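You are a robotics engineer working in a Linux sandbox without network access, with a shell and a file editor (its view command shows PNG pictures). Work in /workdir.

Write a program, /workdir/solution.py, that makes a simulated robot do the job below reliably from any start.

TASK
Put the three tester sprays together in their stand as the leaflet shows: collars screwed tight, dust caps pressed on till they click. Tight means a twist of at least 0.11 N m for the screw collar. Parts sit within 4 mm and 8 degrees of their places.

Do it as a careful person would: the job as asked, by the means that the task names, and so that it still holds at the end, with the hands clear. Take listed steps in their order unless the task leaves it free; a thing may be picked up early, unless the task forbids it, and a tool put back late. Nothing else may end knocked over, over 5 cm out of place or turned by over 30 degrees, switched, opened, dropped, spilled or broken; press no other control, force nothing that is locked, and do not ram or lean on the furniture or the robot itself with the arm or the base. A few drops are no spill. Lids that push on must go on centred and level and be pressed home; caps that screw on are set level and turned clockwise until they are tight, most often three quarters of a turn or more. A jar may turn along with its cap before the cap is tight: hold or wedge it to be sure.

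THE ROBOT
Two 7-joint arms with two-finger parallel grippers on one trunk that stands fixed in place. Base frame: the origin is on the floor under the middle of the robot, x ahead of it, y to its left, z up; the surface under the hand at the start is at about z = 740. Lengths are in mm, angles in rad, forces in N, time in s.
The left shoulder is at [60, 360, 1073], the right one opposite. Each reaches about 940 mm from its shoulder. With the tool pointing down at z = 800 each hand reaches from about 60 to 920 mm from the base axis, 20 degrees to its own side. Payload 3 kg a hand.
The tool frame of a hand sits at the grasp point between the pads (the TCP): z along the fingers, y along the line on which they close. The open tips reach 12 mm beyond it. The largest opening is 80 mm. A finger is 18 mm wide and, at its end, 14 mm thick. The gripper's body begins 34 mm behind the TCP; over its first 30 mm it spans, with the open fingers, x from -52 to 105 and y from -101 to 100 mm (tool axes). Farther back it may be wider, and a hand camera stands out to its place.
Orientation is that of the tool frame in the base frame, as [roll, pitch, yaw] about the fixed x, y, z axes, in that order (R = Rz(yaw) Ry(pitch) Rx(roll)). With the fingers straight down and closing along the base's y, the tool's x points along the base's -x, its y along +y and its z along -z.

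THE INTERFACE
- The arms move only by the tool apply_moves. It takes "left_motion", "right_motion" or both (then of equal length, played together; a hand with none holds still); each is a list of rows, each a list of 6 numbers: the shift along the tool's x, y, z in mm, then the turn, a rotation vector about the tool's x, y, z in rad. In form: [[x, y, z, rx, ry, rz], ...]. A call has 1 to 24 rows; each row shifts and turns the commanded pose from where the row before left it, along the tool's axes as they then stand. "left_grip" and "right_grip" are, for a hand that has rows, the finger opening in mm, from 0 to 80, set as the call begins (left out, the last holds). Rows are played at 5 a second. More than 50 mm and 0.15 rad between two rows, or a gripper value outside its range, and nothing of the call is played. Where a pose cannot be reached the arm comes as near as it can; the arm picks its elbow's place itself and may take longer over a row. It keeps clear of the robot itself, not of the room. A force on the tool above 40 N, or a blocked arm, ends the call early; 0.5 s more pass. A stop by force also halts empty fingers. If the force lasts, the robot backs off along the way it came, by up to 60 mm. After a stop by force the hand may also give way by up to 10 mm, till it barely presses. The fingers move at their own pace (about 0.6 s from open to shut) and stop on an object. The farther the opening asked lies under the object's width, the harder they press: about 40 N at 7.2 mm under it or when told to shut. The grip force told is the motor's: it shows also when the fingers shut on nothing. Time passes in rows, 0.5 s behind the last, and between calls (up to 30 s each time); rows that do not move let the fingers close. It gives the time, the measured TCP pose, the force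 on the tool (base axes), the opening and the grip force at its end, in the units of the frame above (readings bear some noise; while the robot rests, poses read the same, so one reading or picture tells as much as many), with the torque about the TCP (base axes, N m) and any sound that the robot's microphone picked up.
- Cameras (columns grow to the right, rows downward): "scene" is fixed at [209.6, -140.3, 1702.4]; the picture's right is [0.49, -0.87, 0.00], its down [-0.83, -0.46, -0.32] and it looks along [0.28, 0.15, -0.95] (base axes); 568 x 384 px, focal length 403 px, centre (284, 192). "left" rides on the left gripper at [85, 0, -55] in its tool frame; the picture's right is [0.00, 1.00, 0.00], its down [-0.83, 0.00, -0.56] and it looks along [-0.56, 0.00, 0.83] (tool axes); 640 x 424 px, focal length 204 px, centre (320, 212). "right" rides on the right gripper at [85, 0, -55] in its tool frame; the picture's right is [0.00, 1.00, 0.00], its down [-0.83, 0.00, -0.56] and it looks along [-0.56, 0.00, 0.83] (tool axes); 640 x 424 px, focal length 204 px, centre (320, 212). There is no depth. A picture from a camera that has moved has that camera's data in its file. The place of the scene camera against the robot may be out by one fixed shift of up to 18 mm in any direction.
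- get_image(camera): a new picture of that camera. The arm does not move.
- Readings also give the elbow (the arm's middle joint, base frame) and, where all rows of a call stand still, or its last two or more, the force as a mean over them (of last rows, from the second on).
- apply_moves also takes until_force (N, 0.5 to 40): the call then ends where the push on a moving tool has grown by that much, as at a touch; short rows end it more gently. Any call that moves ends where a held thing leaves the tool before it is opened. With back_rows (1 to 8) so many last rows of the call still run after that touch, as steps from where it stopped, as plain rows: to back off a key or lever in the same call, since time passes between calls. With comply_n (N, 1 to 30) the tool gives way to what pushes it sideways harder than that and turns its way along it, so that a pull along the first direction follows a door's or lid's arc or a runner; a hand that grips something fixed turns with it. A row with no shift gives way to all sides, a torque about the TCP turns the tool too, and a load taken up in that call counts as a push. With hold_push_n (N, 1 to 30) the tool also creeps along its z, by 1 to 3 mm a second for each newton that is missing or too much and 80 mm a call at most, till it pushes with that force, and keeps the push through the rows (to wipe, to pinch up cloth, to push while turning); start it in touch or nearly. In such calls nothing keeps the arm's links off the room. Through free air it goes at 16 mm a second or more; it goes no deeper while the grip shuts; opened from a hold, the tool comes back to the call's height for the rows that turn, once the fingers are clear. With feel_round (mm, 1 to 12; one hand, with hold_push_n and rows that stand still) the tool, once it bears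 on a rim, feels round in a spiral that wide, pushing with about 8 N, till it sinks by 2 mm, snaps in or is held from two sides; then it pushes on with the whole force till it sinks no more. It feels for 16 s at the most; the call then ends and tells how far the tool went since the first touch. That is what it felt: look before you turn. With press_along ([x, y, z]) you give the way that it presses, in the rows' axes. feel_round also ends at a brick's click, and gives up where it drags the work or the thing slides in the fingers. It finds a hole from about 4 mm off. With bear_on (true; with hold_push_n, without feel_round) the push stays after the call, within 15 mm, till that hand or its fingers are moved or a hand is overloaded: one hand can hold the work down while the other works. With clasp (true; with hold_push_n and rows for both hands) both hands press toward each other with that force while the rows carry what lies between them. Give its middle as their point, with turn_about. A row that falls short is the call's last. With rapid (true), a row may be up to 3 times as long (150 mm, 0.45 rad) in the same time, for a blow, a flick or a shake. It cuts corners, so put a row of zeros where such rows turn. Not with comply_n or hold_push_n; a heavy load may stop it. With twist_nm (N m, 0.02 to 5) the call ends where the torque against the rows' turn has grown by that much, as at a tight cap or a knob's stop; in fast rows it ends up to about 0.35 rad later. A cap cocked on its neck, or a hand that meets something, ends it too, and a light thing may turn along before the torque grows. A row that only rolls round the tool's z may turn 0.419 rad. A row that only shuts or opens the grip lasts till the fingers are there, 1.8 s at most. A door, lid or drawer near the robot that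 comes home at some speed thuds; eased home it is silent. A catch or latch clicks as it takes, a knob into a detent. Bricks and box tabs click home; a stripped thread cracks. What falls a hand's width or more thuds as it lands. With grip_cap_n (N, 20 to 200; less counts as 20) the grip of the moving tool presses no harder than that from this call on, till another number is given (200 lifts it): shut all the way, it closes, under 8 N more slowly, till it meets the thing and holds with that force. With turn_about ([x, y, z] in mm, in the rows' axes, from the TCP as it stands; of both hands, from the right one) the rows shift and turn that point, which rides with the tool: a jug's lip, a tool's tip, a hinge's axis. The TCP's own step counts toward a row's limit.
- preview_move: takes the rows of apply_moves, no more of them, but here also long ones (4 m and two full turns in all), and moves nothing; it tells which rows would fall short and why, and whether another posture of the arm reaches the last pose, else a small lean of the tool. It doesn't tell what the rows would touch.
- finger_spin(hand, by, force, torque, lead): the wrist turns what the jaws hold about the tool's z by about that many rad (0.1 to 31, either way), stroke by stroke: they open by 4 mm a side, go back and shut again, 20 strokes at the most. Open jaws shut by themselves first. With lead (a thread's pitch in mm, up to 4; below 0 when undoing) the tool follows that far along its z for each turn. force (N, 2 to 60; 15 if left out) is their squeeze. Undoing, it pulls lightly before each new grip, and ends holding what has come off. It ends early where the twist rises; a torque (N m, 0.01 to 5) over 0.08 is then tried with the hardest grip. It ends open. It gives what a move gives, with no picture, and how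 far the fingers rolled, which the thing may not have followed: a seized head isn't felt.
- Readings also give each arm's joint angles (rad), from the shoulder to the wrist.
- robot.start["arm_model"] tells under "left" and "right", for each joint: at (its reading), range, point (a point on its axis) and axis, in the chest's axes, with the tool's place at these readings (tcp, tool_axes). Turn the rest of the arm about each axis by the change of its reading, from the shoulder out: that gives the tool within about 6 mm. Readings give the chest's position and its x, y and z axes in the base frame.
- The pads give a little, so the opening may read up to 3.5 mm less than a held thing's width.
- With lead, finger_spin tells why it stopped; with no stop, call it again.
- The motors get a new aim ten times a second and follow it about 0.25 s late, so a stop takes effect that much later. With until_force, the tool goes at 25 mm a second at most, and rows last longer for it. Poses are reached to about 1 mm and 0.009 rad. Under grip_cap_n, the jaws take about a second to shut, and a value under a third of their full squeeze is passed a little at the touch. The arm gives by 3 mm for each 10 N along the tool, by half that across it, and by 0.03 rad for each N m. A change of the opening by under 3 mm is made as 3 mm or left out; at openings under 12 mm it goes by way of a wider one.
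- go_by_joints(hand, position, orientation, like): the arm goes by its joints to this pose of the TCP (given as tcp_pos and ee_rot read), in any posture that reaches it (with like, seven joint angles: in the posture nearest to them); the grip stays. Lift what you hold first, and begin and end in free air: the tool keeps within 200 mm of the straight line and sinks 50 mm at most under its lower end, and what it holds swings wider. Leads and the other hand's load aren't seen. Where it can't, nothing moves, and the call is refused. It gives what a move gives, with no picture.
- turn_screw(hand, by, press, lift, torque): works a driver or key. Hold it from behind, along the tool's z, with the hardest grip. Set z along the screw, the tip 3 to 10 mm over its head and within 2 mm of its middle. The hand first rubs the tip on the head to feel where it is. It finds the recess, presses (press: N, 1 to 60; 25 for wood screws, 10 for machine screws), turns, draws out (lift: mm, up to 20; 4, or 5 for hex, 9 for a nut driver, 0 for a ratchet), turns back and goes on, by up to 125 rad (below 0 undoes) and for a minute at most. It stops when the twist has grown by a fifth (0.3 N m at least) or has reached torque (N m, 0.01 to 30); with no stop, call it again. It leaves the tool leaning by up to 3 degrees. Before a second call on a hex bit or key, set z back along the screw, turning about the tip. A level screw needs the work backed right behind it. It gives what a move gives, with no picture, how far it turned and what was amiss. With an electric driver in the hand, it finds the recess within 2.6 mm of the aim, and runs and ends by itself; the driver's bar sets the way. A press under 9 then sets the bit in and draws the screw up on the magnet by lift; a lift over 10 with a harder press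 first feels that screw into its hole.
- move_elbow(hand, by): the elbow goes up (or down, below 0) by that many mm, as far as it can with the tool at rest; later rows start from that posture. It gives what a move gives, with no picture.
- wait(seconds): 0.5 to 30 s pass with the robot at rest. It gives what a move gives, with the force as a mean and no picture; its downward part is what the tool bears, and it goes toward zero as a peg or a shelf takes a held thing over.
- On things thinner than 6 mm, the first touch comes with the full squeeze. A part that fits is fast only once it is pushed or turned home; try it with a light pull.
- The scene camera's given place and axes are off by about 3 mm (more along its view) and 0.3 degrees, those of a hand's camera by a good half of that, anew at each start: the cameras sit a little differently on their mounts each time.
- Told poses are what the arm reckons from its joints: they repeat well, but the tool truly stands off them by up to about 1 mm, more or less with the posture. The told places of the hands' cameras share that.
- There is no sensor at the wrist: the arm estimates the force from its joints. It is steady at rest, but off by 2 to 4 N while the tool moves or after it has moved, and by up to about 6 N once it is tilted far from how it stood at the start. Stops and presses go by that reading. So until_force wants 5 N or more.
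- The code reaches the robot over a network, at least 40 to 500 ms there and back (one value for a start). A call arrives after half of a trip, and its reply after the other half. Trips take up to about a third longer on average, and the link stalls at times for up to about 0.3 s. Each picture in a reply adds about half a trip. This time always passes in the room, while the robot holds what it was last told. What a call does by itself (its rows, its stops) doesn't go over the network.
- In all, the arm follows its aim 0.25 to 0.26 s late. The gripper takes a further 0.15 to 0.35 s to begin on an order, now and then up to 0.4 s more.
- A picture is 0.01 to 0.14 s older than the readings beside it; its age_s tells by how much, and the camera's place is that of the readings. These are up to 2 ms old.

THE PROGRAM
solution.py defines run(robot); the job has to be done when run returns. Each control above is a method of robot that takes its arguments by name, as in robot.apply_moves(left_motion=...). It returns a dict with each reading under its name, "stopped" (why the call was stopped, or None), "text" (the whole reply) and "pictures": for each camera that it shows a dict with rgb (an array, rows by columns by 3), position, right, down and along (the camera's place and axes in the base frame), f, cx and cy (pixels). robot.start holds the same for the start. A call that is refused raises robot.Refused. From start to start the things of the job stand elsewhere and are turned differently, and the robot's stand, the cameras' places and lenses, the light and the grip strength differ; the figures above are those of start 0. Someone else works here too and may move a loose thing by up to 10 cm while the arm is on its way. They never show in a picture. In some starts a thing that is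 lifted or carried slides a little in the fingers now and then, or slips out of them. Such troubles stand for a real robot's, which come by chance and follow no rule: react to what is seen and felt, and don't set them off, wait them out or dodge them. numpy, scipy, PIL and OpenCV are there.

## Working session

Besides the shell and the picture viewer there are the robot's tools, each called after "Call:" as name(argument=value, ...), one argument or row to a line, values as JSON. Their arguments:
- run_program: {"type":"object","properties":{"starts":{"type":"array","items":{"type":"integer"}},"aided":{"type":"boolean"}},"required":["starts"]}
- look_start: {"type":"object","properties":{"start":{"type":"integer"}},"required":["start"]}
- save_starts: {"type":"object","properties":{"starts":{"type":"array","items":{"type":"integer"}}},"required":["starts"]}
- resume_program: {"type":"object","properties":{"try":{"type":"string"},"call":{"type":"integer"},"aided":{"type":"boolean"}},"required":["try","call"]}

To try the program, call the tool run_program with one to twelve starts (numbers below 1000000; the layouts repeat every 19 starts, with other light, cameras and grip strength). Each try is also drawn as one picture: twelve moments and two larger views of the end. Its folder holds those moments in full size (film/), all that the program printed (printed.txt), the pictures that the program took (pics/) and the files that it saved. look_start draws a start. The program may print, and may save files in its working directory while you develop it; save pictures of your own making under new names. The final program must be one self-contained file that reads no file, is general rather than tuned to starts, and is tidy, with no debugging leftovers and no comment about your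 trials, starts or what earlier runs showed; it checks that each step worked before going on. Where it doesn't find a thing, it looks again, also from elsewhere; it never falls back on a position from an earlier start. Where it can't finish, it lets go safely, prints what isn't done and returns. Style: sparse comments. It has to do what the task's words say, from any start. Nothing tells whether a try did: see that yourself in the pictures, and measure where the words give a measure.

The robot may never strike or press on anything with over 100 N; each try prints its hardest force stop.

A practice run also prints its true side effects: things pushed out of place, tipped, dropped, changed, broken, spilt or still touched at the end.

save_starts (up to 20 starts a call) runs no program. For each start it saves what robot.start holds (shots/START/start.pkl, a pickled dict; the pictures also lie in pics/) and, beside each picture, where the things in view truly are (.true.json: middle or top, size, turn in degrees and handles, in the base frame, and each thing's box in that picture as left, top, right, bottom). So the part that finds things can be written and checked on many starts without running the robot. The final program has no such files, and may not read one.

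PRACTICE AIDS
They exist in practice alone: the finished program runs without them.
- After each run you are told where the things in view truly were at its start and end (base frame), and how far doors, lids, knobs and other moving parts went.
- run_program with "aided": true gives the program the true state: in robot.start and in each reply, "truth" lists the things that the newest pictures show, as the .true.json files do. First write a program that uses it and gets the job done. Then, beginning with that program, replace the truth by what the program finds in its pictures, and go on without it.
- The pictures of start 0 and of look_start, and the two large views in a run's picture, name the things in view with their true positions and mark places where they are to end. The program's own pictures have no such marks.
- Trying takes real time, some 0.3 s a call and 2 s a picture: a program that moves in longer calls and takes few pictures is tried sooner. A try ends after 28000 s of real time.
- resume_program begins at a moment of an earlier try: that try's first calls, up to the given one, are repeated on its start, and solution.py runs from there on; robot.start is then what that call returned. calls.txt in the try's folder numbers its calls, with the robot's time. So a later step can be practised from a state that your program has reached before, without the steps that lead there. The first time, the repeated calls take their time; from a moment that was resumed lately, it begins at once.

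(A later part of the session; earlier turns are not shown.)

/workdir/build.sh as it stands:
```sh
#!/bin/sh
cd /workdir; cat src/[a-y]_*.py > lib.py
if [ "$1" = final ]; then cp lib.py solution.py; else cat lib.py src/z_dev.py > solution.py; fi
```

```bash
cd /workdir && ./build.sh final && cat src/b_vision.py && cat src/c_search.py
```

```text
# ---------------------------------------------------------------- pictures

CONTRAST = {'purple': (0, -1, 1), 'green': (-0.7, 1, -0.3), 'orange': (1, 0, -1), 'teal': (-1, 0.5, 0.5),
            'yellow': (0.4, 0.6, -1), 'black': (-0.5, -0.3, -0.2), 'white': (0.2, 0.2, 0.6),
            'wood': (0.2, 0.7, -1), 'mouth': (-0.4, -0.4, -0.2)}


def tones_of(rgb):
    """Colour masks, after a white balance on the grey palm at the picture's foot and then on the table."""
    red, green, blue = np.moveaxis(np.log(cv2.GaussianBlur(rgb, (0, 0), 0.6) + 6), -1, 0)
    a, b, light = red - green, green - blue, rgb.max(-1)
    a -= np.median(a[-15:]) + 0.02
    b -= np.median(b[-15:])
    brown, level = (abs(a - 0.25) < 0.1) & (abs(b - a) < 0.1), 110.0
    if brown.sum() > 8000:
        a -= np.median(a[brown]) - 0.24
        b -= np.median(b[brown]) - 0.25
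        level = np.median(light[brown])
    teal = (a < -0.33) & (abs(b + 0.05) < 0.17)
    black = ((light < 0.3 * level) | (light < 0.75 * level) & (abs(a + 0.02) < 0.13) & (abs(b) < 0.16)) & ~teal
    tones = {'purple': (a > 0.05) & (b < -0.25) & (light > 0.2 * level), 'green': (a < -0.22) & (b > 0.15),
             'orange': (a > 0.31) & (b > 0.5), 'yellow': (a > -0.05) & (a < 0.3) & (b > 0.4 + a),
             'teal': teal, 'black': black, 'table': (a > 0.11) & (a < 0.42) & (abs(b - a) < 0.11) & ~black,
             'wood': (a > 0.08) & (a < 0.5) & (b > a + 0.1) & (b < a + 0.5),
             'mouth': light < 0.6 * cv2.dilate(light, np.ones((9, 9))),
             'white': (abs(a + 0.01) < 0.09) & (abs(b - 0.03) < 0.15) & (light > 0.8 * level)}
    return {name: mask.astype(np.float32) for name, mask in tones.items()}


def sample(image, pixels):
    pixels = np.clip(pixels - 0.5, -9, 9999).astype(np.float32)
    return cv2.remap(image, pixels, None, cv2.INTER_LINEAR, borderValue=0)


def camera_frame(picture):
    return np.array(picture['position'], float), np.array([picture[k] for k in ('right', 'down', 'along')], float).T


class View:
    """A hand camera's picture; mount is that camera's correction (shift and turn, tool axes)."""

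    def __init__(self, picture, pos, axes, opening, mount, load=None):
        self.rgb = np.asarray(picture['rgb'], np.float32)
        self.tones = tones_of(self.rgb)
        self.focal, self.centre = picture['f'], np.array([picture['cx'], picture['cy']], float)
        self.told_eye, self.told_axes = camera_frame(picture)
        self.hand = Thing('hand', pos, solids=hand_shape(opening), axes=axes)
        self.opening = opening
        self.remount(mount)
        self.carry(load)

    def carry(self, load):
        self.load, self.carried = load, [self.hand, load] if load else [self.hand]
        self.open = np.float32(~self.cover(self.carried, grow=3))

    def remount(self, mount):
        self.eye = self.told_eye + self.hand.axes @ mount[:3]
        self.axes = turn(self.hand.axes @ mount[3:]) @ self.told_axes

    def project(self, points):
        seen = (points - self.eye) @ self.axes
        depth = seen[..., 2:]
        return np.where(depth > 5, self.centre + self.focal * seen[..., :2] / depth.clip(min=5), -1e4)

    def cover(self, things, grow=0, tone=None):
        mask = np.zeros(self.rgb.shape[:2], np.uint8)
        for thing in things:
            for solid in thing.solids:
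                if tone is None or solid.tone == tone:
                    seen = (thing.world(solid.points) - self.eye) @ self.axes
                    if seen[:, 2].max() > 10:
                        pixels = self.centre - 0.5 + self.focal * seen[:, :2] / seen[:, 2:].clip(min=10)
                        hull = cv2.convexHull(np.round(pixels * 8).astype(np.int32))
                        cv2.fillConvexPoly(mask, hull, 1, shift=3)
        if grow:
            mask = cv2.dilate(mask, cv2.getStructuringElement(cv2.MORPH_ELLIPSE, (2 * grow + 1,) * 2))
        return mask > 0

    def outline(self, thing, others):
        """Points of the thing's silhouette that should show, with their outward normals in the picture."""
        pieces = [(t, s) for t in dict.fromkeys([thing, *self.carried, *others]) for s in t.solids]
        found = []
        for solid in thing.solids:
            pixels = self.project(thing.world(solid.points))
            if solid.tone is None or pixels.min() < -3000:
                continue
            hull = cv2.convexHull(pixels.astype(np.float32), returnPoints=False)[:, 0]
            closed = np.append(hull, hull[0])
            steps = np.diff(pixels[closed], axis=0)
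            run = np.append(0, np.cumsum(np.linalg.norm(steps, axis=1)))
            marks = np.arange(0.5, run[-1], max(1.5, run[-1] / 120))
            side = np.searchsorted(run, marks) - 1
            share = ((marks - run[side]) / np.diff(run)[side])[:, None]
            points = solid.points[closed[side]] * (1 - share) + solid.points[closed[side + 1]] * share
            normals = steps[side] @ [[0, -1], [1, 0]] / np.diff(run)[side, None]
            spots = thing.world(points)
            margin = normals @ self.axes[:, :2].T * ((spots - self.eye) @ self.axes[:, 2:] * 2.5 / self.focal)
            at = self.project(spots)
            shows = (at > 4).all(1) & (at < np.array(self.rgb.shape[1::-1]) - 4).all(1)
            rays = spots - self.eye
            rays /= np.linalg.norm(rays, axis=1)[:, None]
            for owner, other in pieces:
                way = owner.world(other.middle) - self.eye
                if other is solid and owner is thing or \
                        not (way @ way - (rays @ way) ** 2 < (other.radius + 5) ** 2).any():
                    continue
                eye, outside = owner.local(self.eye), owner.local(spots + margin)
                beyond = eye + (outside - eye) * (4 if other.tone == solid.tone else 0.96)
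                shows &= ~other.cuts(eye, beyond)
                shows &= ~other.cuts(eye, eye + (owner.local(spots - margin) - eye) * 0.96)
            if shows.any():
                found.append((solid.tone, points[shows], normals[shows]))
        return found

    def edges(self, thing, outline, reach):
        """Seeks an outline in the picture: points found, normals, where their edges lie, number sought."""
        steps = np.arange(-reach - 2, reach + 2.1, 0.5)
        matched, total = [(np.zeros((0, 3)), np.zeros((0, 2)), np.zeros((0, 2)))], 0
        for tone, points, normals in outline:
            start = self.project(thing.world(points))
            path = start[:, None] + steps[:, None] * normals[:, None]
            level = cv2.GaussianBlur(sample(self.rgb, path) @ np.float32(CONTRAST[tone]), (5, 1), 1.0)
            inside = sample(self.tones[tone], path)
            fall = level[:, 3:-5] - level[:, 5:-3]
            fits = np.maximum(inside[:, :-8], inside[:, 2:-6]) * (1.2 - inside[:, 8:])
            peak = (fall >= level[:, 2:-6] - level[:, 4:-4]) & (fall > level[:, 4:-4] - level[:, 6:-2])
            merit = fall * fits * peak * np.exp(-0.5 * (steps[4:-4] / reach) ** 2)
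            best, rows = merit.argmax(1) + 4, np.arange(len(points))
            before, top, after = (level[rows, best + k - 1] - level[rows, best + k + 1] for k in (-1, 0, 1))
            shift = steps[best] + 0.25 * (after - before) / np.maximum(2 * top - before - after, 1e-6)
            good = merit.max(1) > 2.5
            matched.append((points[good], normals[good], (start + shift[:, None] * normals)[good]))
            total += len(points)
        points, normals, pixels = (np.vstack(part) for part in zip(*matched))
        return points, normals, pixels, total

    def presence(self, thing, others):
        """How many of the thing's outline points should show, and the share of them with its colour inside."""
        depths = np.array([[[2.5]], [[5.0]]])
        votes = [sample(self.tones[tone], self.project(thing.world(points)) - depths * normals).max(0)
                 for tone, points, normals in self.outline(thing, others)]
        votes = np.concatenate(votes or [[]])
        return len(votes), votes.sum() / max(len(votes), 1)


# Outline points that match, their share of those that should, that share in the last picture alone,
# and a measure that ranks matches by both their extent and their closeness.
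Match = collections.namedtuple('Match', 'points share latest merit')


def misfit(view, thing, edges):
    points, normals, pixels, _ = edges
    return ((view.project(thing.world(points)) - pixels) * normals).sum(1)


def fit(thing, views, others, moves, reaches=(7, 4, 2.5, 2.5), about=(0, 0, 0), limit=np.inf):
    """Lays the thing's outline on the pictures.

    moves: rows of (shift, turn), each scaled to its likely size; limit: how many times that it may come to."""
    moves = np.array(moves, float)
    axes, pivot = thing.axes, thing.world(about)
    amounts = np.zeros(len(moves))

    def put(amounts):
        move = amounts @ moves
        thing.axes = turn(move[3:]) @ axes
        thing.pos = pivot + move[:3] - thing.axes @ about

    def residuals(amounts):
        put(amounts)
        return np.concatenate([misfit(v, thing, e) for v, e in zip(views, edges)] + [amounts * 0.7])

    for reach in reaches:
        edges = [view.edges(thing, view.outline(thing, others), reach) for view in views]
        amounts = least_squares(residuals, amounts, loss='soft_l1' if reach > 3 else 'cauchy', f_scale=0.7,
                                bounds=(-limit, limit), max_nfev=15).x
        put(amounts)
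    errors = [abs(misfit(v, thing, e)) for v, e in zip(views, edges)]
    close, sought = [int((error < 1.2).sum()) for error in errors], max(1, sum(e[3] for e in edges))
    merit = np.exp(-3 * np.concatenate(errors) ** 2).sum() ** 2 / sought
    return Match(sum(close), sum(close) / sought, (close[-1] + 4) / (edges[-1][3] + 4), merit)


def shifts(*vectors):
    return [np.r_[v, 0, 0, 0] for v in vectors]


def turns(*vectors):
    return [np.r_[0, 0, 0, v] for v in vectors]


SLIDE = shifts((20, 0, 0), (0, 20, 0))
SWIVEL = SLIDE + turns((0, 0, 0.4))
TUMBLE = SWIVEL + shifts(8 * UP) + turns((0.2, 0, 0), (0, 0.2, 0))


def sideways(view):
    """The moves that a single picture shows well."""
    return shifts(8 * view.hand.axes[:, 1], (1.5 if view.hand.axes[2, 2] < -0.5 else 0.2) * UP) + turns(0.05 * UP)


PAD_FACE = (9.0, 1.0, 9.27, -4.55, 10.05)


def calibrate(views):
    """Finds how a camera truly sits from the near faces of its hand's pads; None if they don't show."""
    x, inner, outer, back, tip = PAD_FACE
    likely = np.array([1.6] * 3 + [0.0023] * 3)

    def pad_outline(view):
        found = []
        for side in (-1, 1):
            corners = np.array([(x, side * (view.opening / 2 + y), z)
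                                for y, z in ((outer, back), (outer, tip), (inner, tip))])
            pixels = view.project(view.hand.world(corners))
            for a, b, count in ((0, 1, 14), (1, 2, 9)):
                normal = (pixels[b] - pixels[a]) @ [[0, -1], [1, 0]]
                normal *= np.sign(normal @ (pixels[1] - pixels.mean(0))) / norm(normal)
                points = corners[a] + np.linspace(0.2, 0.8, count)[:, None] * (corners[b] - corners[a])
                found.append(('black', points, np.tile(normal, (count, 1))))
        return found

    def residuals(amounts):
        for view in views:
            view.remount(amounts * likely)
        return np.concatenate([misfit(v, v.hand, e) for v, e in zip(views, edges)] + [amounts * 0.5])

    amounts = np.zeros(6)
    for reach in (10, 7, 4, 2.5, 2.5):
        edges = [view.edges(view.hand, pad_outline(view), reach) for view in views]
        amounts = least_squares(residuals, amounts, loss='soft_l1' if reach > 3 else 'cauchy', f_scale=0.5).x
        close = (abs(residuals(amounts)) < 0.8).sum() / sum(e[3] for e in edges)
    return amounts * likely if close > 0.6 else None


# ---------------------------------------------------------------- finding things

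def spots(xs, ys):
    return np.array(list(itertools.product(xs, ys)), float)


def table_grid(xs, ys):
    return np.stack(np.meshgrid(xs, ys, [TABLE], indexing='ij'), -1)[:, :, 0]


def circle(radius, count=8):
    return ring(radius, 0, count=count)[:, :2]


def round_pattern(tone, height, radius):
    return [(tone, height, circle(7, 6), 1), (tone, height, circle(radius + 16), -1.5),
            ('table', 0, circle(radius + 24), 0.3)]


# Where each kind shows which colour: (colour, height over the table, places, weight).
PATTERNS = {
    **{tone: [(tone, 8, circle(8, 4), 0.5), (tone, 88, circle(10, 6), 0.6), (tone, 108, circle(6, 4), 0.4),
              (tone, 100, circle(48), -1), (tone, 0, circle(50), -1.3), ('table', 0, circle(55), 0.3)]
       for tone in COLOURS},
    'cap': round_pattern('teal', 17, 13.5),
    'collar': round_pattern('black', 10, 15.6),
    'stand': [('black', 22, spots((-106, -50, -28, 28, 50, 106), (0, 25)), 0.6),
              ('black', 22, spots((-90, -66, -12, 12, 66, 90), (-8, 33)), 0.6),
              ('black', 13, spots(range(-80, 81, 40), (-32, -23)), 0.5),
              ('yellow', 10, spots(range(-105, 106, 30), (-44,)), 0.7),
              ('white', 10, spots((-104, 104), (-34, -24)), 0.3),
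              ('table', 0, spots(range(-90, 91, 45), (-60, 75)), 0.3)],
    'pump holder': [('white', 138, spots((-2, 2), (-48, 0, 48)), 0.7),
                    ('white', 124, spots((-6, 6), (-48, 0, 48)), 0.5),
                    ('wood', 122, spots((-14, 0, 14), (-72, -24, 24, 72)), 1),
                    ('wood', 122, spots((-36, 36), (-60, 0, 60)), -0.3)],
    'sign': [('yellow', 41, spots(range(-84, 85, 14), (0,)), 1), ('yellow', 18, spots((-82, -72, 72, 82), (0,)), 0.4),
             ('yellow', 30, spots((-102, 102), (0,)), -0.4), ('yellow', 30, spots(range(-80, 81, 40), (-30, 30)), -0.4),
             ('wood', 10, spots((-50, 0, 50), (-15, 15)), 0.3)],
    'leaflet': [('white', 10, spots(range(-200, 201, 20), (4,)), 1),
                ('white', 90, spots(range(-200, 201, 25), (34,)), 0.5),
                ('table', 0, spots(range(-200, 201, 20), (-10,)), 1),
                ('white', 10, spots((-230, -220, 220, 230), (4,)), -0.5)],
}
TURNS = {'stand': np.radians(np.arange(0, 360, 3)), 'pump holder': np.radians(np.arange(0, 180, 5)),
         'sign': np.radians(np.arange(0, 180, 2)), 'leaflet': np.radians(np.arange(-130, -49, 2))}
BENCH = ((240, 1100), (-480, 520))


def candidates(kind, views, known, area=BENCH, count=6):
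    """The places where the kind's colour pattern suits the pictures best: (score, x, y, yaw)."""
    pattern = PATTERNS[kind]
    cell = 5.0 if kind == 'leaflet' else 3.0
    pad = int(max(np.linalg.norm(places, axis=1).max() for _, _, places, _ in pattern) / cell) + 2
    xs, ys = (np.arange(low - pad * cell, high + pad * cell, cell) for low, high in area)
    grid = table_grid(xs, ys)
    clear = [view.open * ~view.cover(known, grow=2) for view in views]
    layers = []
    for tone, height, places, weight in pattern:
        pixels = [view.project(grid + height * UP) for view in views]
        votes = sum(sample((2 * v.tones[tone] - 1 if weight > 0 else v.tones[tone]) * c, p)
                    for v, c, p in zip(views, clear, pixels))
        seen = sum(sample(c, p) for c, p in zip(clear, pixels))
        layers.append((places, votes / (seen + 0.3) * np.float32(weight / len(places))))
    rows, columns = len(xs) - 2 * pad, len(ys) - 2 * pad
    best, yaws = np.full((rows, columns), -9.0), np.zeros((rows, columns))
    for yaw in TURNS.get(kind, [0.0]):
        score = np.zeros((rows, columns), np.float32)
        for places, layer in layers:
            for i, j in np.round(places @ spin(yaw)[:2, :2].T / cell).astype(int) + pad:
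                score += layer[i:i + rows, j:j + columns]
        yaws[score > best] = yaw
        best = np.maximum(best, score)
    best = cv2.GaussianBlur(best, (0, 0), 0.7) / sum(max(entry[3], 0) for entry in pattern)
    found, apart = [], 300 if kind == 'leaflet' else 27
    for _ in range(count):
        i, j = np.unravel_index(best.argmax(), best.shape)
        found.append((best[i, j], xs[i + pad], ys[j + pad], yaws[i, j]))
        best[np.hypot(*np.ogrid[-i:rows - i, -j:columns - j]) * cell < apart] = -9
    return found


def moves_of(thing):
    return SLIDE if thing.kind in ('cap', 'collar', 'pump') and abs(thing.axes[2, 2]) > 0.99 else SWIVEL


def search(kind, count, views, known, area=BENCH):
    """Up to count things of the kind that the pictures show, besides those known."""
    found = []
    for score, x, y, yaw in candidates(kind, views, known, area, count + 2):
        if score < 0.1:
            break
        if kind == 'leaflet':
            found += [(score, Thing(kind, (x, y, TABLE), yaw))] * int(score > 0.5)
            continue
        for start in np.radians((0, 45, 90, 135)) if kind in COLOURS else [yaw]:
            thing = Thing(kind, (x, y, TABLE + 10 * (kind == 'sign')), start)
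            match = fit(thing, views, known, moves_of(thing), (10, 7, 4, 2.5, 2.5))
            if match.points > 30 and match.share > max(0.35, 0.75 - score):
                found.append((score + match.share, thing))
    best = []
    for _, thing in sorted(found, key=lambda entry: -entry[0]):
        if len(best) < count and all(norm(thing.pos - other.pos) > 24 for other in best):
            best.append(thing)
    return best


# The parts that can fall any way up: the height of the middle of their bulk, and their length.
BULKS = {**dict.fromkeys(COLOURS, (55, 118)), 'pump': (110, 138), 'collar': (12, 24), 'cap': (16, 32)}


def blobs(kind, views, known, area):
    """Clouds of points in space at which the pictures agree on the kind's colour."""
    tone = SHAPES[kind][0].tone
    spans = [np.arange(*span, 4.0) for span in area] + [TABLE + np.arange(6, 190, 6.0)]
    grid = np.stack(np.meshgrid(*spans, indexing='ij'), -1)
    plain = tone in ('white', 'black')
    alike = [t for t in known if t.kind in (kind, 'leaflet') or plain and t.kind != 'pump holder']
    votes = 0
    for view in views:
        mask = view.tones[tone] * ~view.cover(alike, grow=1)
        if kind in COLOURS:
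            # The label counts too.
            for contour in cv2.findContours(np.uint8(mask), cv2.RETR_EXTERNAL, cv2.CHAIN_APPROX_SIMPLE)[0]:
                cv2.fillConvexPoly(mask, cv2.convexHull(contour), 1)
        floor = cv2.dilate(cv2.blur(mask, (61, 61)), np.ones((41, 41))) > 0.45 if plain else False
        vote = np.where(floor, -0.3, np.where(mask > 0, 1, -1.0 * ~view.cover(known, grow=2)))
        votes += sample(np.float32(vote * view.open), view.project(grid).reshape(len(grid), -1, 2))
    votes = ndimage.gaussian_filter(votes.reshape(grid.shape[:3]), (1, 1, 0.5)) * (1 - (spans[2] - TABLE) / 500)
    for _ in range(8):
        peak = np.unravel_index(votes.argmax(), votes.shape)
        if votes[peak] < 0.7:
            return
        near = np.linalg.norm(grid - grid[peak], axis=-1) < 15 + BULKS[kind][1] / 2
        patches, _ = ndimage.label(near & (votes > 0.55 * votes[peak]))
        blob = patches == patches[peak]
        yield grid[blob]
        votes[ndimage.binary_dilation(blob, iterations=4)] = -9


def attitudes(kind, blob):
    """The ways in which a thing of the kind could fill the blob."""
    axis = np.linalg.eigh(np.cov(blob.T, bias=True))[1][:, 2]
    yaw, tilt = math.atan2(axis[1], axis[0]), math.acos(np.clip(axis[2], -1, 1))
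    if kind in ('cap', 'collar'):
        ways = [(0, 0), (0, math.pi)] + [(yaw + more, math.pi / 2) for more in np.arange(8) * math.pi / 4]
    else:
        back = yaw + math.pi
        ways = [(yaw, 0), (yaw, tilt), (back, math.pi - tilt), (yaw, math.pi / 2), (back, math.pi / 2)]
    rolls = (0, math.pi / 2) if kind in COLOURS else (0,)
    return [spin(yaw) @ turn([0, tilt, 0]) @ spin(roll) for yaw, tilt in ways for roll in rolls]


def hollow(thing, views):
    """Whether the upper end of a standing cap or collar is its wide open one, which is shaded inside."""
    radius, dim, least = (12, 0.5, 0.6) if thing.kind == 'collar' else (9.5, 0.8, 0.3)
    top = BULKS[thing.kind][1]
    disc = thing.world(np.vstack([ring(r, top, count=int(3 * r)) for r in np.arange(1, radius + 3)]))
    inside = np.linalg.norm((disc - thing.pos)[:, :2], axis=1) < radius
    lights = [sample(view.rgb.max(-1), view.project(disc)[None])[0] for view in views]
    return min((light[inside] < dim * np.percentile(light, 90)).mean() for light in lights) > least


def search_fallen(kind, views, known, guess=None):
    """A thing of the kind in whatever attitude the pictures show it, near the guess if there is one; or None."""
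    middle, found = BULKS[kind][0] * UP, []
    area = [(at - 70, at + 70) for at in guess.world(middle)[:2]] if guess else BENCH
    trials = [Thing(kind, blob.mean(0) - axes @ middle, axes=axes)
              for blob in blobs(kind, views, known, area) for axes in attitudes(kind, blob)]
    for thing in trials + [guess.copy()] if guess else trials:
        thing.pos[2] += max(0, TABLE - thing.skin()[:, 2].min())
        match = fit(thing, views, known, TUMBLE, (12, 8, 5, 2.5, 2.5), middle)
        if match.points > 40 and match.share > 0.45 and thing.skin()[:, 2].min() > TABLE - 14:
            found.append((match.merit, thing))
    if not found:
        return None
    thing = max(found, key=lambda entry: entry[0])[1]
    if thing.axes[2, 2] > 0.99 or kind in ('cap', 'collar') and abs(thing.axes[2, 2]) > 0.9:
        thing = Thing(kind, thing.world(middle) - middle, thing.yaw)
        fit(thing, views, known, moves_of(thing) + shifts(8 * UP))
        if kind in ('cap', 'collar') and hollow(thing, views):
            thing = Thing(kind, thing.world(2 * middle), axes=turn([math.pi, 0, 0]))
            fit(thing, views, known, SLIDE + shifts(8 * UP))
        over = thing.skin()[:, 2].min() - TABLE
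        thing.pos[2] -= over * (over < 7)
    return thing


def find_clutter(views, known):
    """Points on all that is neither bare table nor known: small patches are low things, wide ones flat or floor."""
    cells = table_grid(np.arange(200, 1000, 6.0), np.arange(-480, 620, 6.0))
    bare = seen = 0
    for view in views:
        clear, pixels = view.open * ~view.cover(known, grow=4), view.project(cells)
        bare, seen = bare + sample(view.tones['table'] * clear, pixels), seen + sample(clear, pixels)
    taken = cv2.morphologyEx(np.uint8((seen > 0.5) & (bare < 0.3 * seen)), cv2.MORPH_OPEN, np.ones((4, 4)))
    _, patches, sizes, _ = cv2.connectedComponentsWithStats(taken)
    cells[..., 2] += np.where(sizes[patches, cv2.CC_STAT_AREA] > 1000, -3, 19)
    return cells[(taken > 0) & (np.indices(taken.shape).sum(0) % 2 == 0)]
```

```bash
cd /workdir && cat src/e_plan.py; python3 -m pyflakes solution.py 2>&1 | head; grep -n "open(\|pickle\|truth\|print(" solution.py
```

```text
# ---------------------------------------------------------------- planning

def boxes(*rows):
    """Rounded boxes from rows of (x range, y range, z range, rounding)."""
    spans = np.array([row[:3] for row in rows], float)
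    rounding = np.array([row[3] for row in rows], float)
    return spans.mean(2), abs(spans[..., 1] - spans[..., 0]) / 2 - rounding[:, None], rounding


def box_gaps(points, shape):
    middles, halves, rounding = shape
    if not len(points):
        return np.full(len(middles), 99.0)
    outside = abs(points[:, None] - middles) - halves
    return (np.linalg.norm(outside.clip(min=0), axis=-1) + outside.max(-1).clip(max=0)).min(0) - rounding


@functools.lru_cache(None)
def hand_boxes(opening):
    fingers = [((-9.5, 9.5), (side * opening / 2, side * (opening / 2 + thick)), zs, 0)
               for side in (-1, 1) for thick, zs in ((14.3, (-5, 12)), (20, (-14, -5)), (26, (-34, -14)))]
    return boxes(*fingers, ((-21, 21), (-104, 104), (-80, -34), 4), ((-32, 32), (-104, 104), (-110, -70), 8),
                 ((-53, -20), (-17, 17), (-81, -45), 0), ((76, 111), (-17, 17), (-84, -46), 4),
                 ((20, 85), (-8, 8), (-105, -62), 0), ((-32, 32), (-94, 82), (-158, -108), 10),
                 ((-47, 47), (-47, 47), (-270, -108), 28))


FINGER_BOXES = 6


def gaps(arm, pose, opening, cloud):
    """How far each part of the hand and the forearm stays from the cloud and from the table."""
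    middles, halves, rounding = shape = hand_boxes(round(opening))
    near = (cloud - pose.pos) @ pose.axes
    near = near[(abs(near - [28, 0, -128]) < [110, 130, 166]).all(1)]
    floor = pose.pos[2] + middles @ pose.axes[2] - halves @ abs(pose.axes[2]) - rounding - TABLE
    floor[:FINGER_BOXES] = 99
    wrist, forearm, _, _ = arm.posture(pose)
    balls = wrist - np.outer([-45, 0, 60, 120, 180], forearm)
    tall = cloud[cloud[:, 2] > balls[:, 2].min() - 90]
    arm_gap = np.linalg.norm(tall[:, None] - balls, axis=-1).min(initial=200) - 56
    return np.r_[np.minimum(box_gaps(near, shape), floor), min(arm_gap, balls[:, 2].min() - 62 - TABLE)]


def load_gap(load, cloud):
    near = load.local(cloud)
    shape = boxes(*[(*zip(s.points.min(0), s.points.max(0)), 0) for s in load.solids])
    return box_gaps(near[(abs(near) < 170).all(1)], shape).min()


def crowding(gap):
    return 10 * ((1 - gap.clip(max=20) / 20) ** 3).sum()


class Part:
    """How one kind of part is handled. Heights are over its foot.

    stroke: how far over its seat its foot starts; play: how far off the seat's height it may come to rest;
    slack: how far off centre it still goes in."""

    def __init__(self, height, grasp, widths, symmetry, stroke, play, slack, pitches):
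        self.height, self.grasp, self.widths, self.symmetry = height, grasp, widths, symmetry
        self.stroke, self.play, self.slack, self.pitches = stroke, play, slack, pitches

    def width(self, twist):
        return self.widths[round(twist / (math.pi / 2)) % len(self.widths)]

    def fills(self, opening, twist):
        return abs(opening - self.width(twist)) < min(4, self.width(twist) / 2)


LEANS = (0, 10, -10, 20, -20, 28, -28)
STEEP_LEANS = LEANS + (-40, -50)
FINE_LEANS = STEEP_LEANS + (5, -5, 15, -15, 24, -24, 32, -32, -36)
PARTS = {**{tone: Part(118, 88, (36, 50), math.pi, 36, 12, 2.0, LEANS) for tone in COLOURS},
         'pump': Part(138, 128, (14,), 2 * math.pi, 120, 19, 3.0, LEANS),
         'collar': Part(24, 14, (31,), None, 45, 2.5, 0.75, (0,)),
         'cap': Part(32, 22, (27,), None, 34, 3, 0.85, (0,)),
         'sign': Part(34, 37, (4, 180), math.pi, 18, 4.8, 1.7, (-72, -66, -60)),
         'pump holder': Part(138, 121, (156, 43), math.pi, 20, 4, 3.0, (0, 10, -10))}
SIGN_END = 89.0
# The heights at which a part that lies in a tight place can be taken.
HOLDS = {**dict.fromkeys(COLOURS, (20, 38, 56, 74, 88)), 'pump': (90, 100, 128)}
EASY = 14.0

Plan = collections.namedtuple('Plan', 'cost arm thing goal pick place')


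def cost_of(plan):
    return plan.cost if plan else math.inf


def grasp_pose(thing, yaw, pitch, hold=None):
    pos = thing.world((hold or PARTS[thing.kind].grasp) * UP) + 7 * UP * (thing.fallen and thing.kind in COLOURS)
    pos[2] = max(pos[2], TABLE + 12.4 * math.cos(pitch) + 9.5 * abs(math.sin(pitch)) + 1.6)
    return Pose(pos + spin(yaw) @ [SIGN_END, 0, 0] * (thing.kind == 'sign'), yaw, pitch)


def free_width(thing, twist):
    return PARTS[thing.kind].width(twist) + (6 if thing.kind == 'sign' else 9)


def open_width(thing, twist):
    if thing.kind == 'sign':
        return free_width(thing, twist) + 8 * (not thing.seated)
    return PARTS[thing.kind].width(twist) + (14 if thing.fallen else 22)


def rate_poses(arm, thing, pitch, cloud, placing=False, hold=None):
    """The poses in which the arm can hold the thing where it is, with their costs."""
    kind, part = thing.kind, PARTS[thing.kind]
    count, slant = (4, 0.4) if part.symmetry == math.pi else (36 if part.symmetry or placing else 72, 0.1)
    cloud = cloud[np.linalg.norm(cloud[:, :2] - thing.pos[:2], axis=1) < 420]
    lift = max(part.stroke + 20, TABLE + 70 - thing.pos[2]) if placing or not thing.fallen else 100
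    rated = []
    for twist, laps in itertools.product(np.arange(count) * 2 * math.pi / count, (-1, 0, 1)):
        line = thing.axes @ spin(twist)[:, 1]
        pose = grasp_pose(thing, heading(line) + 2 * math.pi * laps, pitch, hold)
        facing = pose.yaw - arm.bearing(thing.pos)
        top = pose.shifted(lift * UP)
        if abs(line[2]) > slant or abs(facing) > 3.8 or part.width(twist) > 60 or \
                not (arm.reaches(pose) and arm.reaches(top)):
            continue
        gap = gaps(arm, pose, (free_width if placing else open_width)(thing, twist), cloud)
        if kind == 'sign' and thing.seated:
            gap[:FINGER_BOXES] += 8
        if gap[:FINGER_BOXES].min() > 1.5 and gap[FINGER_BOXES:].min() > 3.5:
            stretch = max(0, 60 - arm.posture(top)[2])
            rated.append((crowding(gap) + 0.8 * abs(facing) + 0.06 * stretch, pose))
    return rated


def rate_pitches(grasp):
    """The pitches at which a load can be set down, with their costs.

    A fallen collar or cap need not be quite upright, as it rights itself; at worst it is laid on its side."""
    thing = grasp.thing
    if not thing.fallen or PARTS[thing.kind].symmetry:
        return [(0, round(grasp.pitch, 3))] * (-1.45 < grasp.pitch < 0.9)
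    rated = []
    for pitch in np.radians((-60, -50, -35, -20, 0, 20, 28)):
        tilt = abs(wrap(pitch - grasp.pitch))
        if tilt < (0.6 if thing.kind == 'collar' else 0.4):
            rated.append((10 * tilt, pitch))
        elif abs(tilt - math.pi / 2) < 0.37 and -0.9 < pitch < 0.4:
            rated.append((40, pitch))
    return rated


def turned_right(goal, yaw):
    symmetry = PARTS[goal.kind].symmetry
    matters = goal.seated and symmetry or goal.kind == 'pump holder'
    return not matters or abs(wrap(yaw - goal.yaw, symmetry if goal.seated else 2 * math.pi)) < 0.1


def wrong_turn_cost(goal, yaw):
    """A pump's nozzle should face the front if it can; other parts must fit their seats."""
    return 0 if turned_right(goal, yaw) else 12 if goal.kind == 'pump' else math.inf


class Scene:
    """What is known to stand on the table."""

    def __init__(self, arms):
        self.arms, self.things, self.clutter = arms, [], np.zeros((0, 3))
        # Where the holders stood before the robot moved them.
        self.homes = {}

    def all(self, *kinds):
        return [thing for thing in self.things if thing.kind in kinds]

    def loose(self, *kinds):
        return [thing for thing in self.all(*kinds) if not thing.seated]

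    def one(self, kind):
        return self.all(kind)[0]

    def riders(self, thing):
        return [other for other in self.things if other.base is thing]

    def relocate(self, thing, to):
        for rider in self.riders(thing):
            rider.pos, rider.axes = to.world(thing.local(rider.pos)), to.axes @ thing.axes.T @ rider.axes
        thing.pos, thing.axes = to.pos, to.axes

    def cloud(self, without=(), extra=()):
        return np.vstack([self.clutter] + [t.skin() for t in [*self.things, *extra] if t not in without])

    def stack(self, place):
        return [t for t in self.things if t.seated and norm(t.pos[:2] - place[:2]) < 12]

    def seat(self, kind, index):
        """The part as it is to stand in its place."""
        stand = self.one('stand')
        place = stand.world(SLOT if kind == 'sign' else POCKETS[index] + SEAT_HEIGHTS.get(kind, 0) * UP)
        goal = Thing(kind, place, stand.yaw)
        goal.base, goal.index = stand, index
        return goal

    def open_seats(self, kind):
        """The seats that are ready for a part of the kind."""
        if not self.all('stand'):
            return []
        if kind in COLOURS or kind == 'sign':
            return [self.seat(kind, COLOURS.index(kind) if kind in COLOURS else 0)]
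        seats = [self.seat(kind, index) for index in range(3)] if kind in SEAT_HEIGHTS else []
        return [seat for seat in seats if len(self.stack(seat.pos)) == 1 + list(SEAT_HEIGHTS).index(kind)]

    def open_holes(self):
        """A pump as it would stand in each empty hole of its holder."""
        holes = []
        for holder, place in itertools.product(self.all('pump holder'), RACK):
            hole = Thing('pump', holder.world(place), holder.yaw)
            hole.base = holder
            if all(norm(hole.pos - pump.pos) > 9 for pump in self.riders(holder)):
                holes.append(hole)
        return holes

    def settle(self, thing):
        """Notes it if the thing stands in a seat."""
        for seat in self.open_seats(thing.kind):
            if norm((thing.pos - seat.pos) * [1, 1, 0.4]) < 5 and not thing.fallen:
                for under in self.stack(seat.pos):
                    under.solids = [solid for solid in under.solids if solid.tone != 'mouth']
                thing.base, thing.index = seat.base, seat.index

    def sprays(self):
        return [self.seat(kind, index) for index, tone in enumerate(COLOURS) for kind in (tone, 'collar', 'cap')]

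    def plan(self, thing, goal, pitches=None, without=()):
        """The best arm and poses to take the thing to the goal, or None."""
        pitches, best = pitches or (STEEP_LEANS if thing.fallen else PARTS[thing.kind].pitches), None
        without = [thing, *self.riders(thing), *without]
        here, there = self.cloud(without), self.cloud(without + self.stack(goal.pos))
        places = functools.lru_cache(None)(lambda arm, pitch: rate_poses(arm, goal, pitch, there, placing=True))
        for pitch, arm in itertools.product(pitches, self.arms):
            base = 0.2 * abs(pitch - pitches[0]) + 3 * (pitch != pitches[0]) + 1.5 * arm.parked
            if base > cost_of(best):
                continue
            options = []
            for pick_cost, pick in rate_poses(arm, thing, math.radians(pitch), here):
                grasp = Grasp(thing, pick.pos, pick.axes)
                options += [(base + pick_cost + lean_cost + place_cost + 0.3 * abs(place.yaw - pick.yaw)
                             + wrong_turn_cost(goal, place.yaw + grasp.twist), pick, place)
                            for lean_cost, lean in rate_pitches(grasp) for place_cost, place in places(arm, lean)]
            for cost, pick, place in sorted(options, key=lambda option: option[0])[:30]:
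                if cost < cost_of(best) and arm.swings(pick, place):
                    best = Plan(cost, arm, thing, goal, pick, place)
        return best

    def plan_place(self, arm, goal):
        """The best yaw at which the arm can bring what it holds to the goal, or None."""
        grasp = arm.grasp
        cloud = self.cloud([grasp.thing, *self.riders(grasp.thing), *self.stack(goal.pos)])
        rated = [(cost + wrong_turn_cost(goal, pose.yaw + grasp.twist) + 0.3 * abs(pose.yaw - arm.aim.yaw)
                  + 30 * (not arm.swings(arm.aim.shifted(-30 * UP), pose)), pose.yaw)
                 for cost, pose in rate_poses(arm, goal, grasp.pitch, cloud, placing=True)]
        cost, yaw = min(rated, default=(math.inf, None))
        return yaw if cost < math.inf else None

    def free_turn(self, arm, pose, opening):
        """The widest span of yaws about the pose through which the hand can turn: (lowest, highest)."""
        cloud = self.cloud(self.stack(pose.pos))
        cloud = cloud[np.linalg.norm(cloud - pose.pos, axis=1) < 300]
        ends = []
        for step in (-0.1, 0.1):
            turned = Pose(pose.pos, pose.yaw + step)
            while arm.posture(turned)[3] > 0.25 and gaps(arm, turned, opening, cloud).min() > 3:
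                turned = Pose(pose.pos, turned.yaw + step)
            ends.append(turned.yaw - step)
        return ends

    def behind(self, places):
        way = places[..., :2] - self.one('stand').pos[:2]
        return (way[..., 0] > 30) & (abs(way[..., 1]) < 190)

    def awkward(self, thing):
        """Whether the thing lies behind the stand, or will be hard to take from above once the sprays stand."""
        cloud = self.cloud([thing, *self.loose(*COLOURS)], self.sprays())
        return self.behind(thing.pos) or \
            all(cost > EASY for arm in self.arms for cost, _ in rate_poses(arm, thing, 0, cloud))

    def free_spots(self, thing, count, without=()):
        """The thing as it could stand on bare table near the robot, best first."""
        places = spots(range(300, 640, 15), range(-390, 391, 15))
        cloud = self.cloud([thing, *without], self.sprays() * (not thing.fallen) + list(self.homes.values()))
        low, tall = (cKDTree(part[:, :2]).query(places)[0] for part in (cloud, cloud[cloud[:, 2] > TABLE + 48]))
        room = np.minimum(low, tall - 45) * ~self.behind(places)
        merit = np.where(room > 42, room.clip(max=70), -np.inf) - 0.05 * np.linalg.norm(places - [520, 0], axis=1)
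        found = []
        while len(found) < count and merit.max() > -np.inf:
            place = places[merit.argmax()]
            found.append(Thing(thing.kind, [*place, TABLE], heading(thing.axes[:, 1])))
            merit[np.linalg.norm(places - place, axis=1) < 100] = -np.inf
        return found

    def bare_pose(self, arm):
        """The nearest pose in which the arm stands its load on bare table."""
        grasp, here = arm.grasp, arm.aim
        load, cloud = grasp.load_at(here.pos, here.axes), self.cloud([grasp.thing, *self.riders(grasp.thing)])
        places = sorted(self.free_spots(grasp.thing, 5), key=lambda spot: norm(spot.pos - load.pos))
        poses = [grasp.pose_for([*load.pos[:2], TABLE], here.yaw)] + \
            [grasp.pose_for(spot.pos, here.yaw + swing) for spot in places for swing in (0, 0.8, -0.8, 1.6, -1.6)]
        for pose in poses:
            if arm.reaches(pose) and gaps(arm, pose, arm.opening + 9, cloud).min() > 3 and \
                    load_gap(grasp.load_at(pose.pos, pose.axes), cloud) > 4:
                return pose
        return poses[min(1, len(poses) - 1)]

    def plan_aside(self, thing, without=()):
        """A plan that takes the thing from a tight or distant place to one from which it reaches its seat."""
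        if thing.fallen and thing.kind in HOLDS:
            return self.plan_upright(thing, without) or self.plan_lay(thing, without)
        bottle = thing.kind in COLOURS
        seat = self.seat(thing.kind, COLOURS.index(thing.kind) if bottle else 1)
        for spot in self.free_spots(thing, 6):
            if cost_of(self.plan(spot, seat, without=[thing])) < EASY:
                plan = self.plan(thing, spot, LEANS if bottle else FINE_LEANS, without)
                if plan or abs(spot.pos[1]) < 150:
                    return plan
        return None

    def plan_upright(self, thing, without=()):
        """A plan that stands a fallen bottle on the table, or a fallen pump in its seat."""
        if thing.kind == 'pump':
            goals = self.open_seats('pump')[:1]
        else:
            cloud, goals = self.cloud([thing, *without]), self.free_spots(thing, 4, without)
            if not any(rate_poses(arm, thing, pitch, cloud) for arm in self.arms for pitch in np.radians(STEEP_LEANS)):
                return None
            goals = [goal.copy(yaw=yaw) for goal in goals for yaw in (0, math.pi / 4)]
        plans = (self.plan(thing, goal, without=without) for goal in goals)
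        return next((plan for plan in plans if cost_of(plan) < 3 * EASY), None)

    def plan_lay(self, thing, without=()):
        """A plan that takes a fallen bottle or pump by any hold and lays it where it can be stood up."""
        without = [thing, *without]
        cloud = self.cloud(without)
        picks = [(cost + 0.1 * abs(pitch), arm, pick)
                 for arm, pitch, hold in itertools.product(self.arms, STEEP_LEANS, HOLDS[thing.kind])
                 for cost, pick in rate_poses(arm, thing, math.radians(pitch), cloud, hold=hold)]
        swings = np.radians((0, 45, -45, 90, -90, 135, -135, 180))
        for spot, swing in itertools.product(self.free_spots(thing, 4, without), swings):
            for cost, arm, pick in sorted(picks, key=lambda option: option[0])[:12]:
                grasp = Grasp(thing, pick.pos, pick.axes)
                place = Pose(spot.pos, pick.yaw + swing, wrap(grasp.pitch + math.pi / 2, math.pi))
                load = grasp.load_at(place.pos, place.axes)
                shift = np.r_[(spot.pos - load.skin().mean(0))[:2], TABLE - load.skin()[:, 2].min()]
                place, load = place.shifted(shift), load.copy(load.pos + shift)
                if load_gap(load, cloud) < 12:
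                    break
                if arm.reaches(place) and arm.swings(pick, place) and \
                        gaps(arm, place.shifted(2 * UP), 62, cloud).min() > 5:
                    if self.plan_upright(load, without):
                        return Plan(cost, arm, thing, load, pick, place)
                    break
        return None

    def plan_room(self, thing):
        """A plan that sets the pump holder down where it no longer keeps the hand from the thing, or None."""
        holder = self.one('pump holder')
        along = [holder, *self.riders(holder)]
        freed = norm(thing.pos - holder.pos) < 220 and self.plan_aside(thing, along)
        if cost_of(freed) > (3 if thing.fallen else 2) * EASY:
            return None
        others = self.cloud(along, [freed.goal])
        for shift in sorted(spots(range(-300, 121, 20), range(-440, 201, 20)), key=norm):
            spot = holder.copy(holder.pos + [*shift, 0])
            if norm(spot.pos - freed.goal.pos) < 190 or load_gap(spot, others) < 12:
                continue
            filled = np.vstack([spot.skin(), spot.skin() + 30 * UP])
            if gaps(freed.arm, freed.pick, 55, filled).min() > 14:
                plan = self.plan(holder, spot)
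                if cost_of(plan) < 2 * EASY:
                    return plan
        return None

    def plan_drag(self, bottle):
        """How two fingertips slide a fallen bottle to where it can be taken: arm, poses, the bottle there; or None."""
        over = np.r_[bottle.world(48 * UP)[:2], bottle.skin()[:, 2].max() + 12]
        cloud, yaw = self.cloud([bottle]), wrap(heading(bottle.axes[:, 2]), math.pi)
        if over[2] > TABLE + 70:
            return None
        room = min(load_gap(bottle, cloud) - 3, 5)
        steps = sorted(itertools.product((0, 1, -1), repeat=3), key=norm)[1:19]
        queue = [(arm, yaw + flip, [(0, 0, 0)]) for arm in self.arms for flip in (0, math.pi, -math.pi)]
        tried = set()
        for arm, first_yaw, nodes in itertools.islice(queue, 12000):
            poses = [Pose(over + spin(yaw) @ [15 * x, 15 * y, 0], first_yaw + 0.15 * swing) for x, y, swing in nodes]
            swing = spin(poses[-1].yaw - first_yaw)
            moved = Thing(bottle.kind, poses[-1].pos + swing @ (bottle.pos - over), axes=swing @ bottle.axes)
            gap = load_gap(moved, cloud)
            if gap < room or not arm.reaches(poses[-1].shifted(50 * UP)) or gaps(arm, poses[-1], 45, cloud).min() < 4:
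                continue
            if gap > 15 and len(nodes) > 2 and not any(np.mod(nodes[-1], 2)) and self.plan_aside(moved, [bottle]):
                return arm, poses, moved
            for step in steps:
                node = tuple(np.add(nodes[-1], step))
                if (arm, first_yaw, node) not in tried:
                    tried.add((arm, first_yaw, node))
                    queue.append((arm, first_yaw, nodes + [node]))
        return None

    def plan_push(self):
        """An arm and two poses that push the sign's holder just far enough from the sprays to take the sign."""
        sign, holder, stand = self.one('sign'), self.one('sign holder'), self.one('stand')
        cloud, home = self.cloud([sign, holder]), self.homes['sign holder']
        ahead = sign.yaw + math.pi / 2 + math.pi * (sign.local(stand.pos)[1] < 0)
        options = itertools.product(range(0, 45, 4), np.radians(range(-24, 25, 6)))
        options = sorted(options, key=lambda option: option[0] + 80 * abs(option[1]))
        for limit, (shift, swing) in itertools.product((EASY + 3, 1.5 * EASY), options):
            moved = sign.copy(sign.pos - spin(ahead) @ [shift, 0, 0], sign.yaw + swing)
            under = holder.copy(holder.pos + moved.pos - sign.pos, holder.yaw + swing)
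            if norm(under.pos - home.pos) > 40 or abs(wrap(under.yaw - home.yaw, math.pi)) > 0.43 or \
                    shift < 45 * abs(swing) or load_gap(under, cloud) < 4:
                continue
            if cost_of(self.plan(moved, self.seat('sign', 0), (-72,), [sign, holder])) > limit:
                continue
            for pitch, arm in itertools.product(np.radians((0, 10, 20, 28)), self.arms):
                yaw = wrap(ahead)
                tip = Pose((0, 0, 0), yaw, pitch).axes @ [9.5, 0, 12]
                start = Pose(holder.pos + spin(yaw) @ [14, 0, 0] + 13 * UP - tip, yaw, pitch)
                end = Pose(under.pos + spin(yaw + swing) @ ([8, 0, 13] - tip @ spin(yaw)), yaw + swing, pitch)
                if all(arm.reaches(pose) and gaps(arm, pose, 60, cloud)[FINGER_BOXES:].min() > 6
                       for pose in (start, end)):
                    return arm, start, end
        return None
python3.13: No module named pyflakes
1904:                print(f'Trouble: {trouble}.')
1927:                    print(f'Trouble: {trouble}.')
1928:        print('Not done: ' + ', '.join(self.undone()) if self.undone() else 'All parts are in place.')
```

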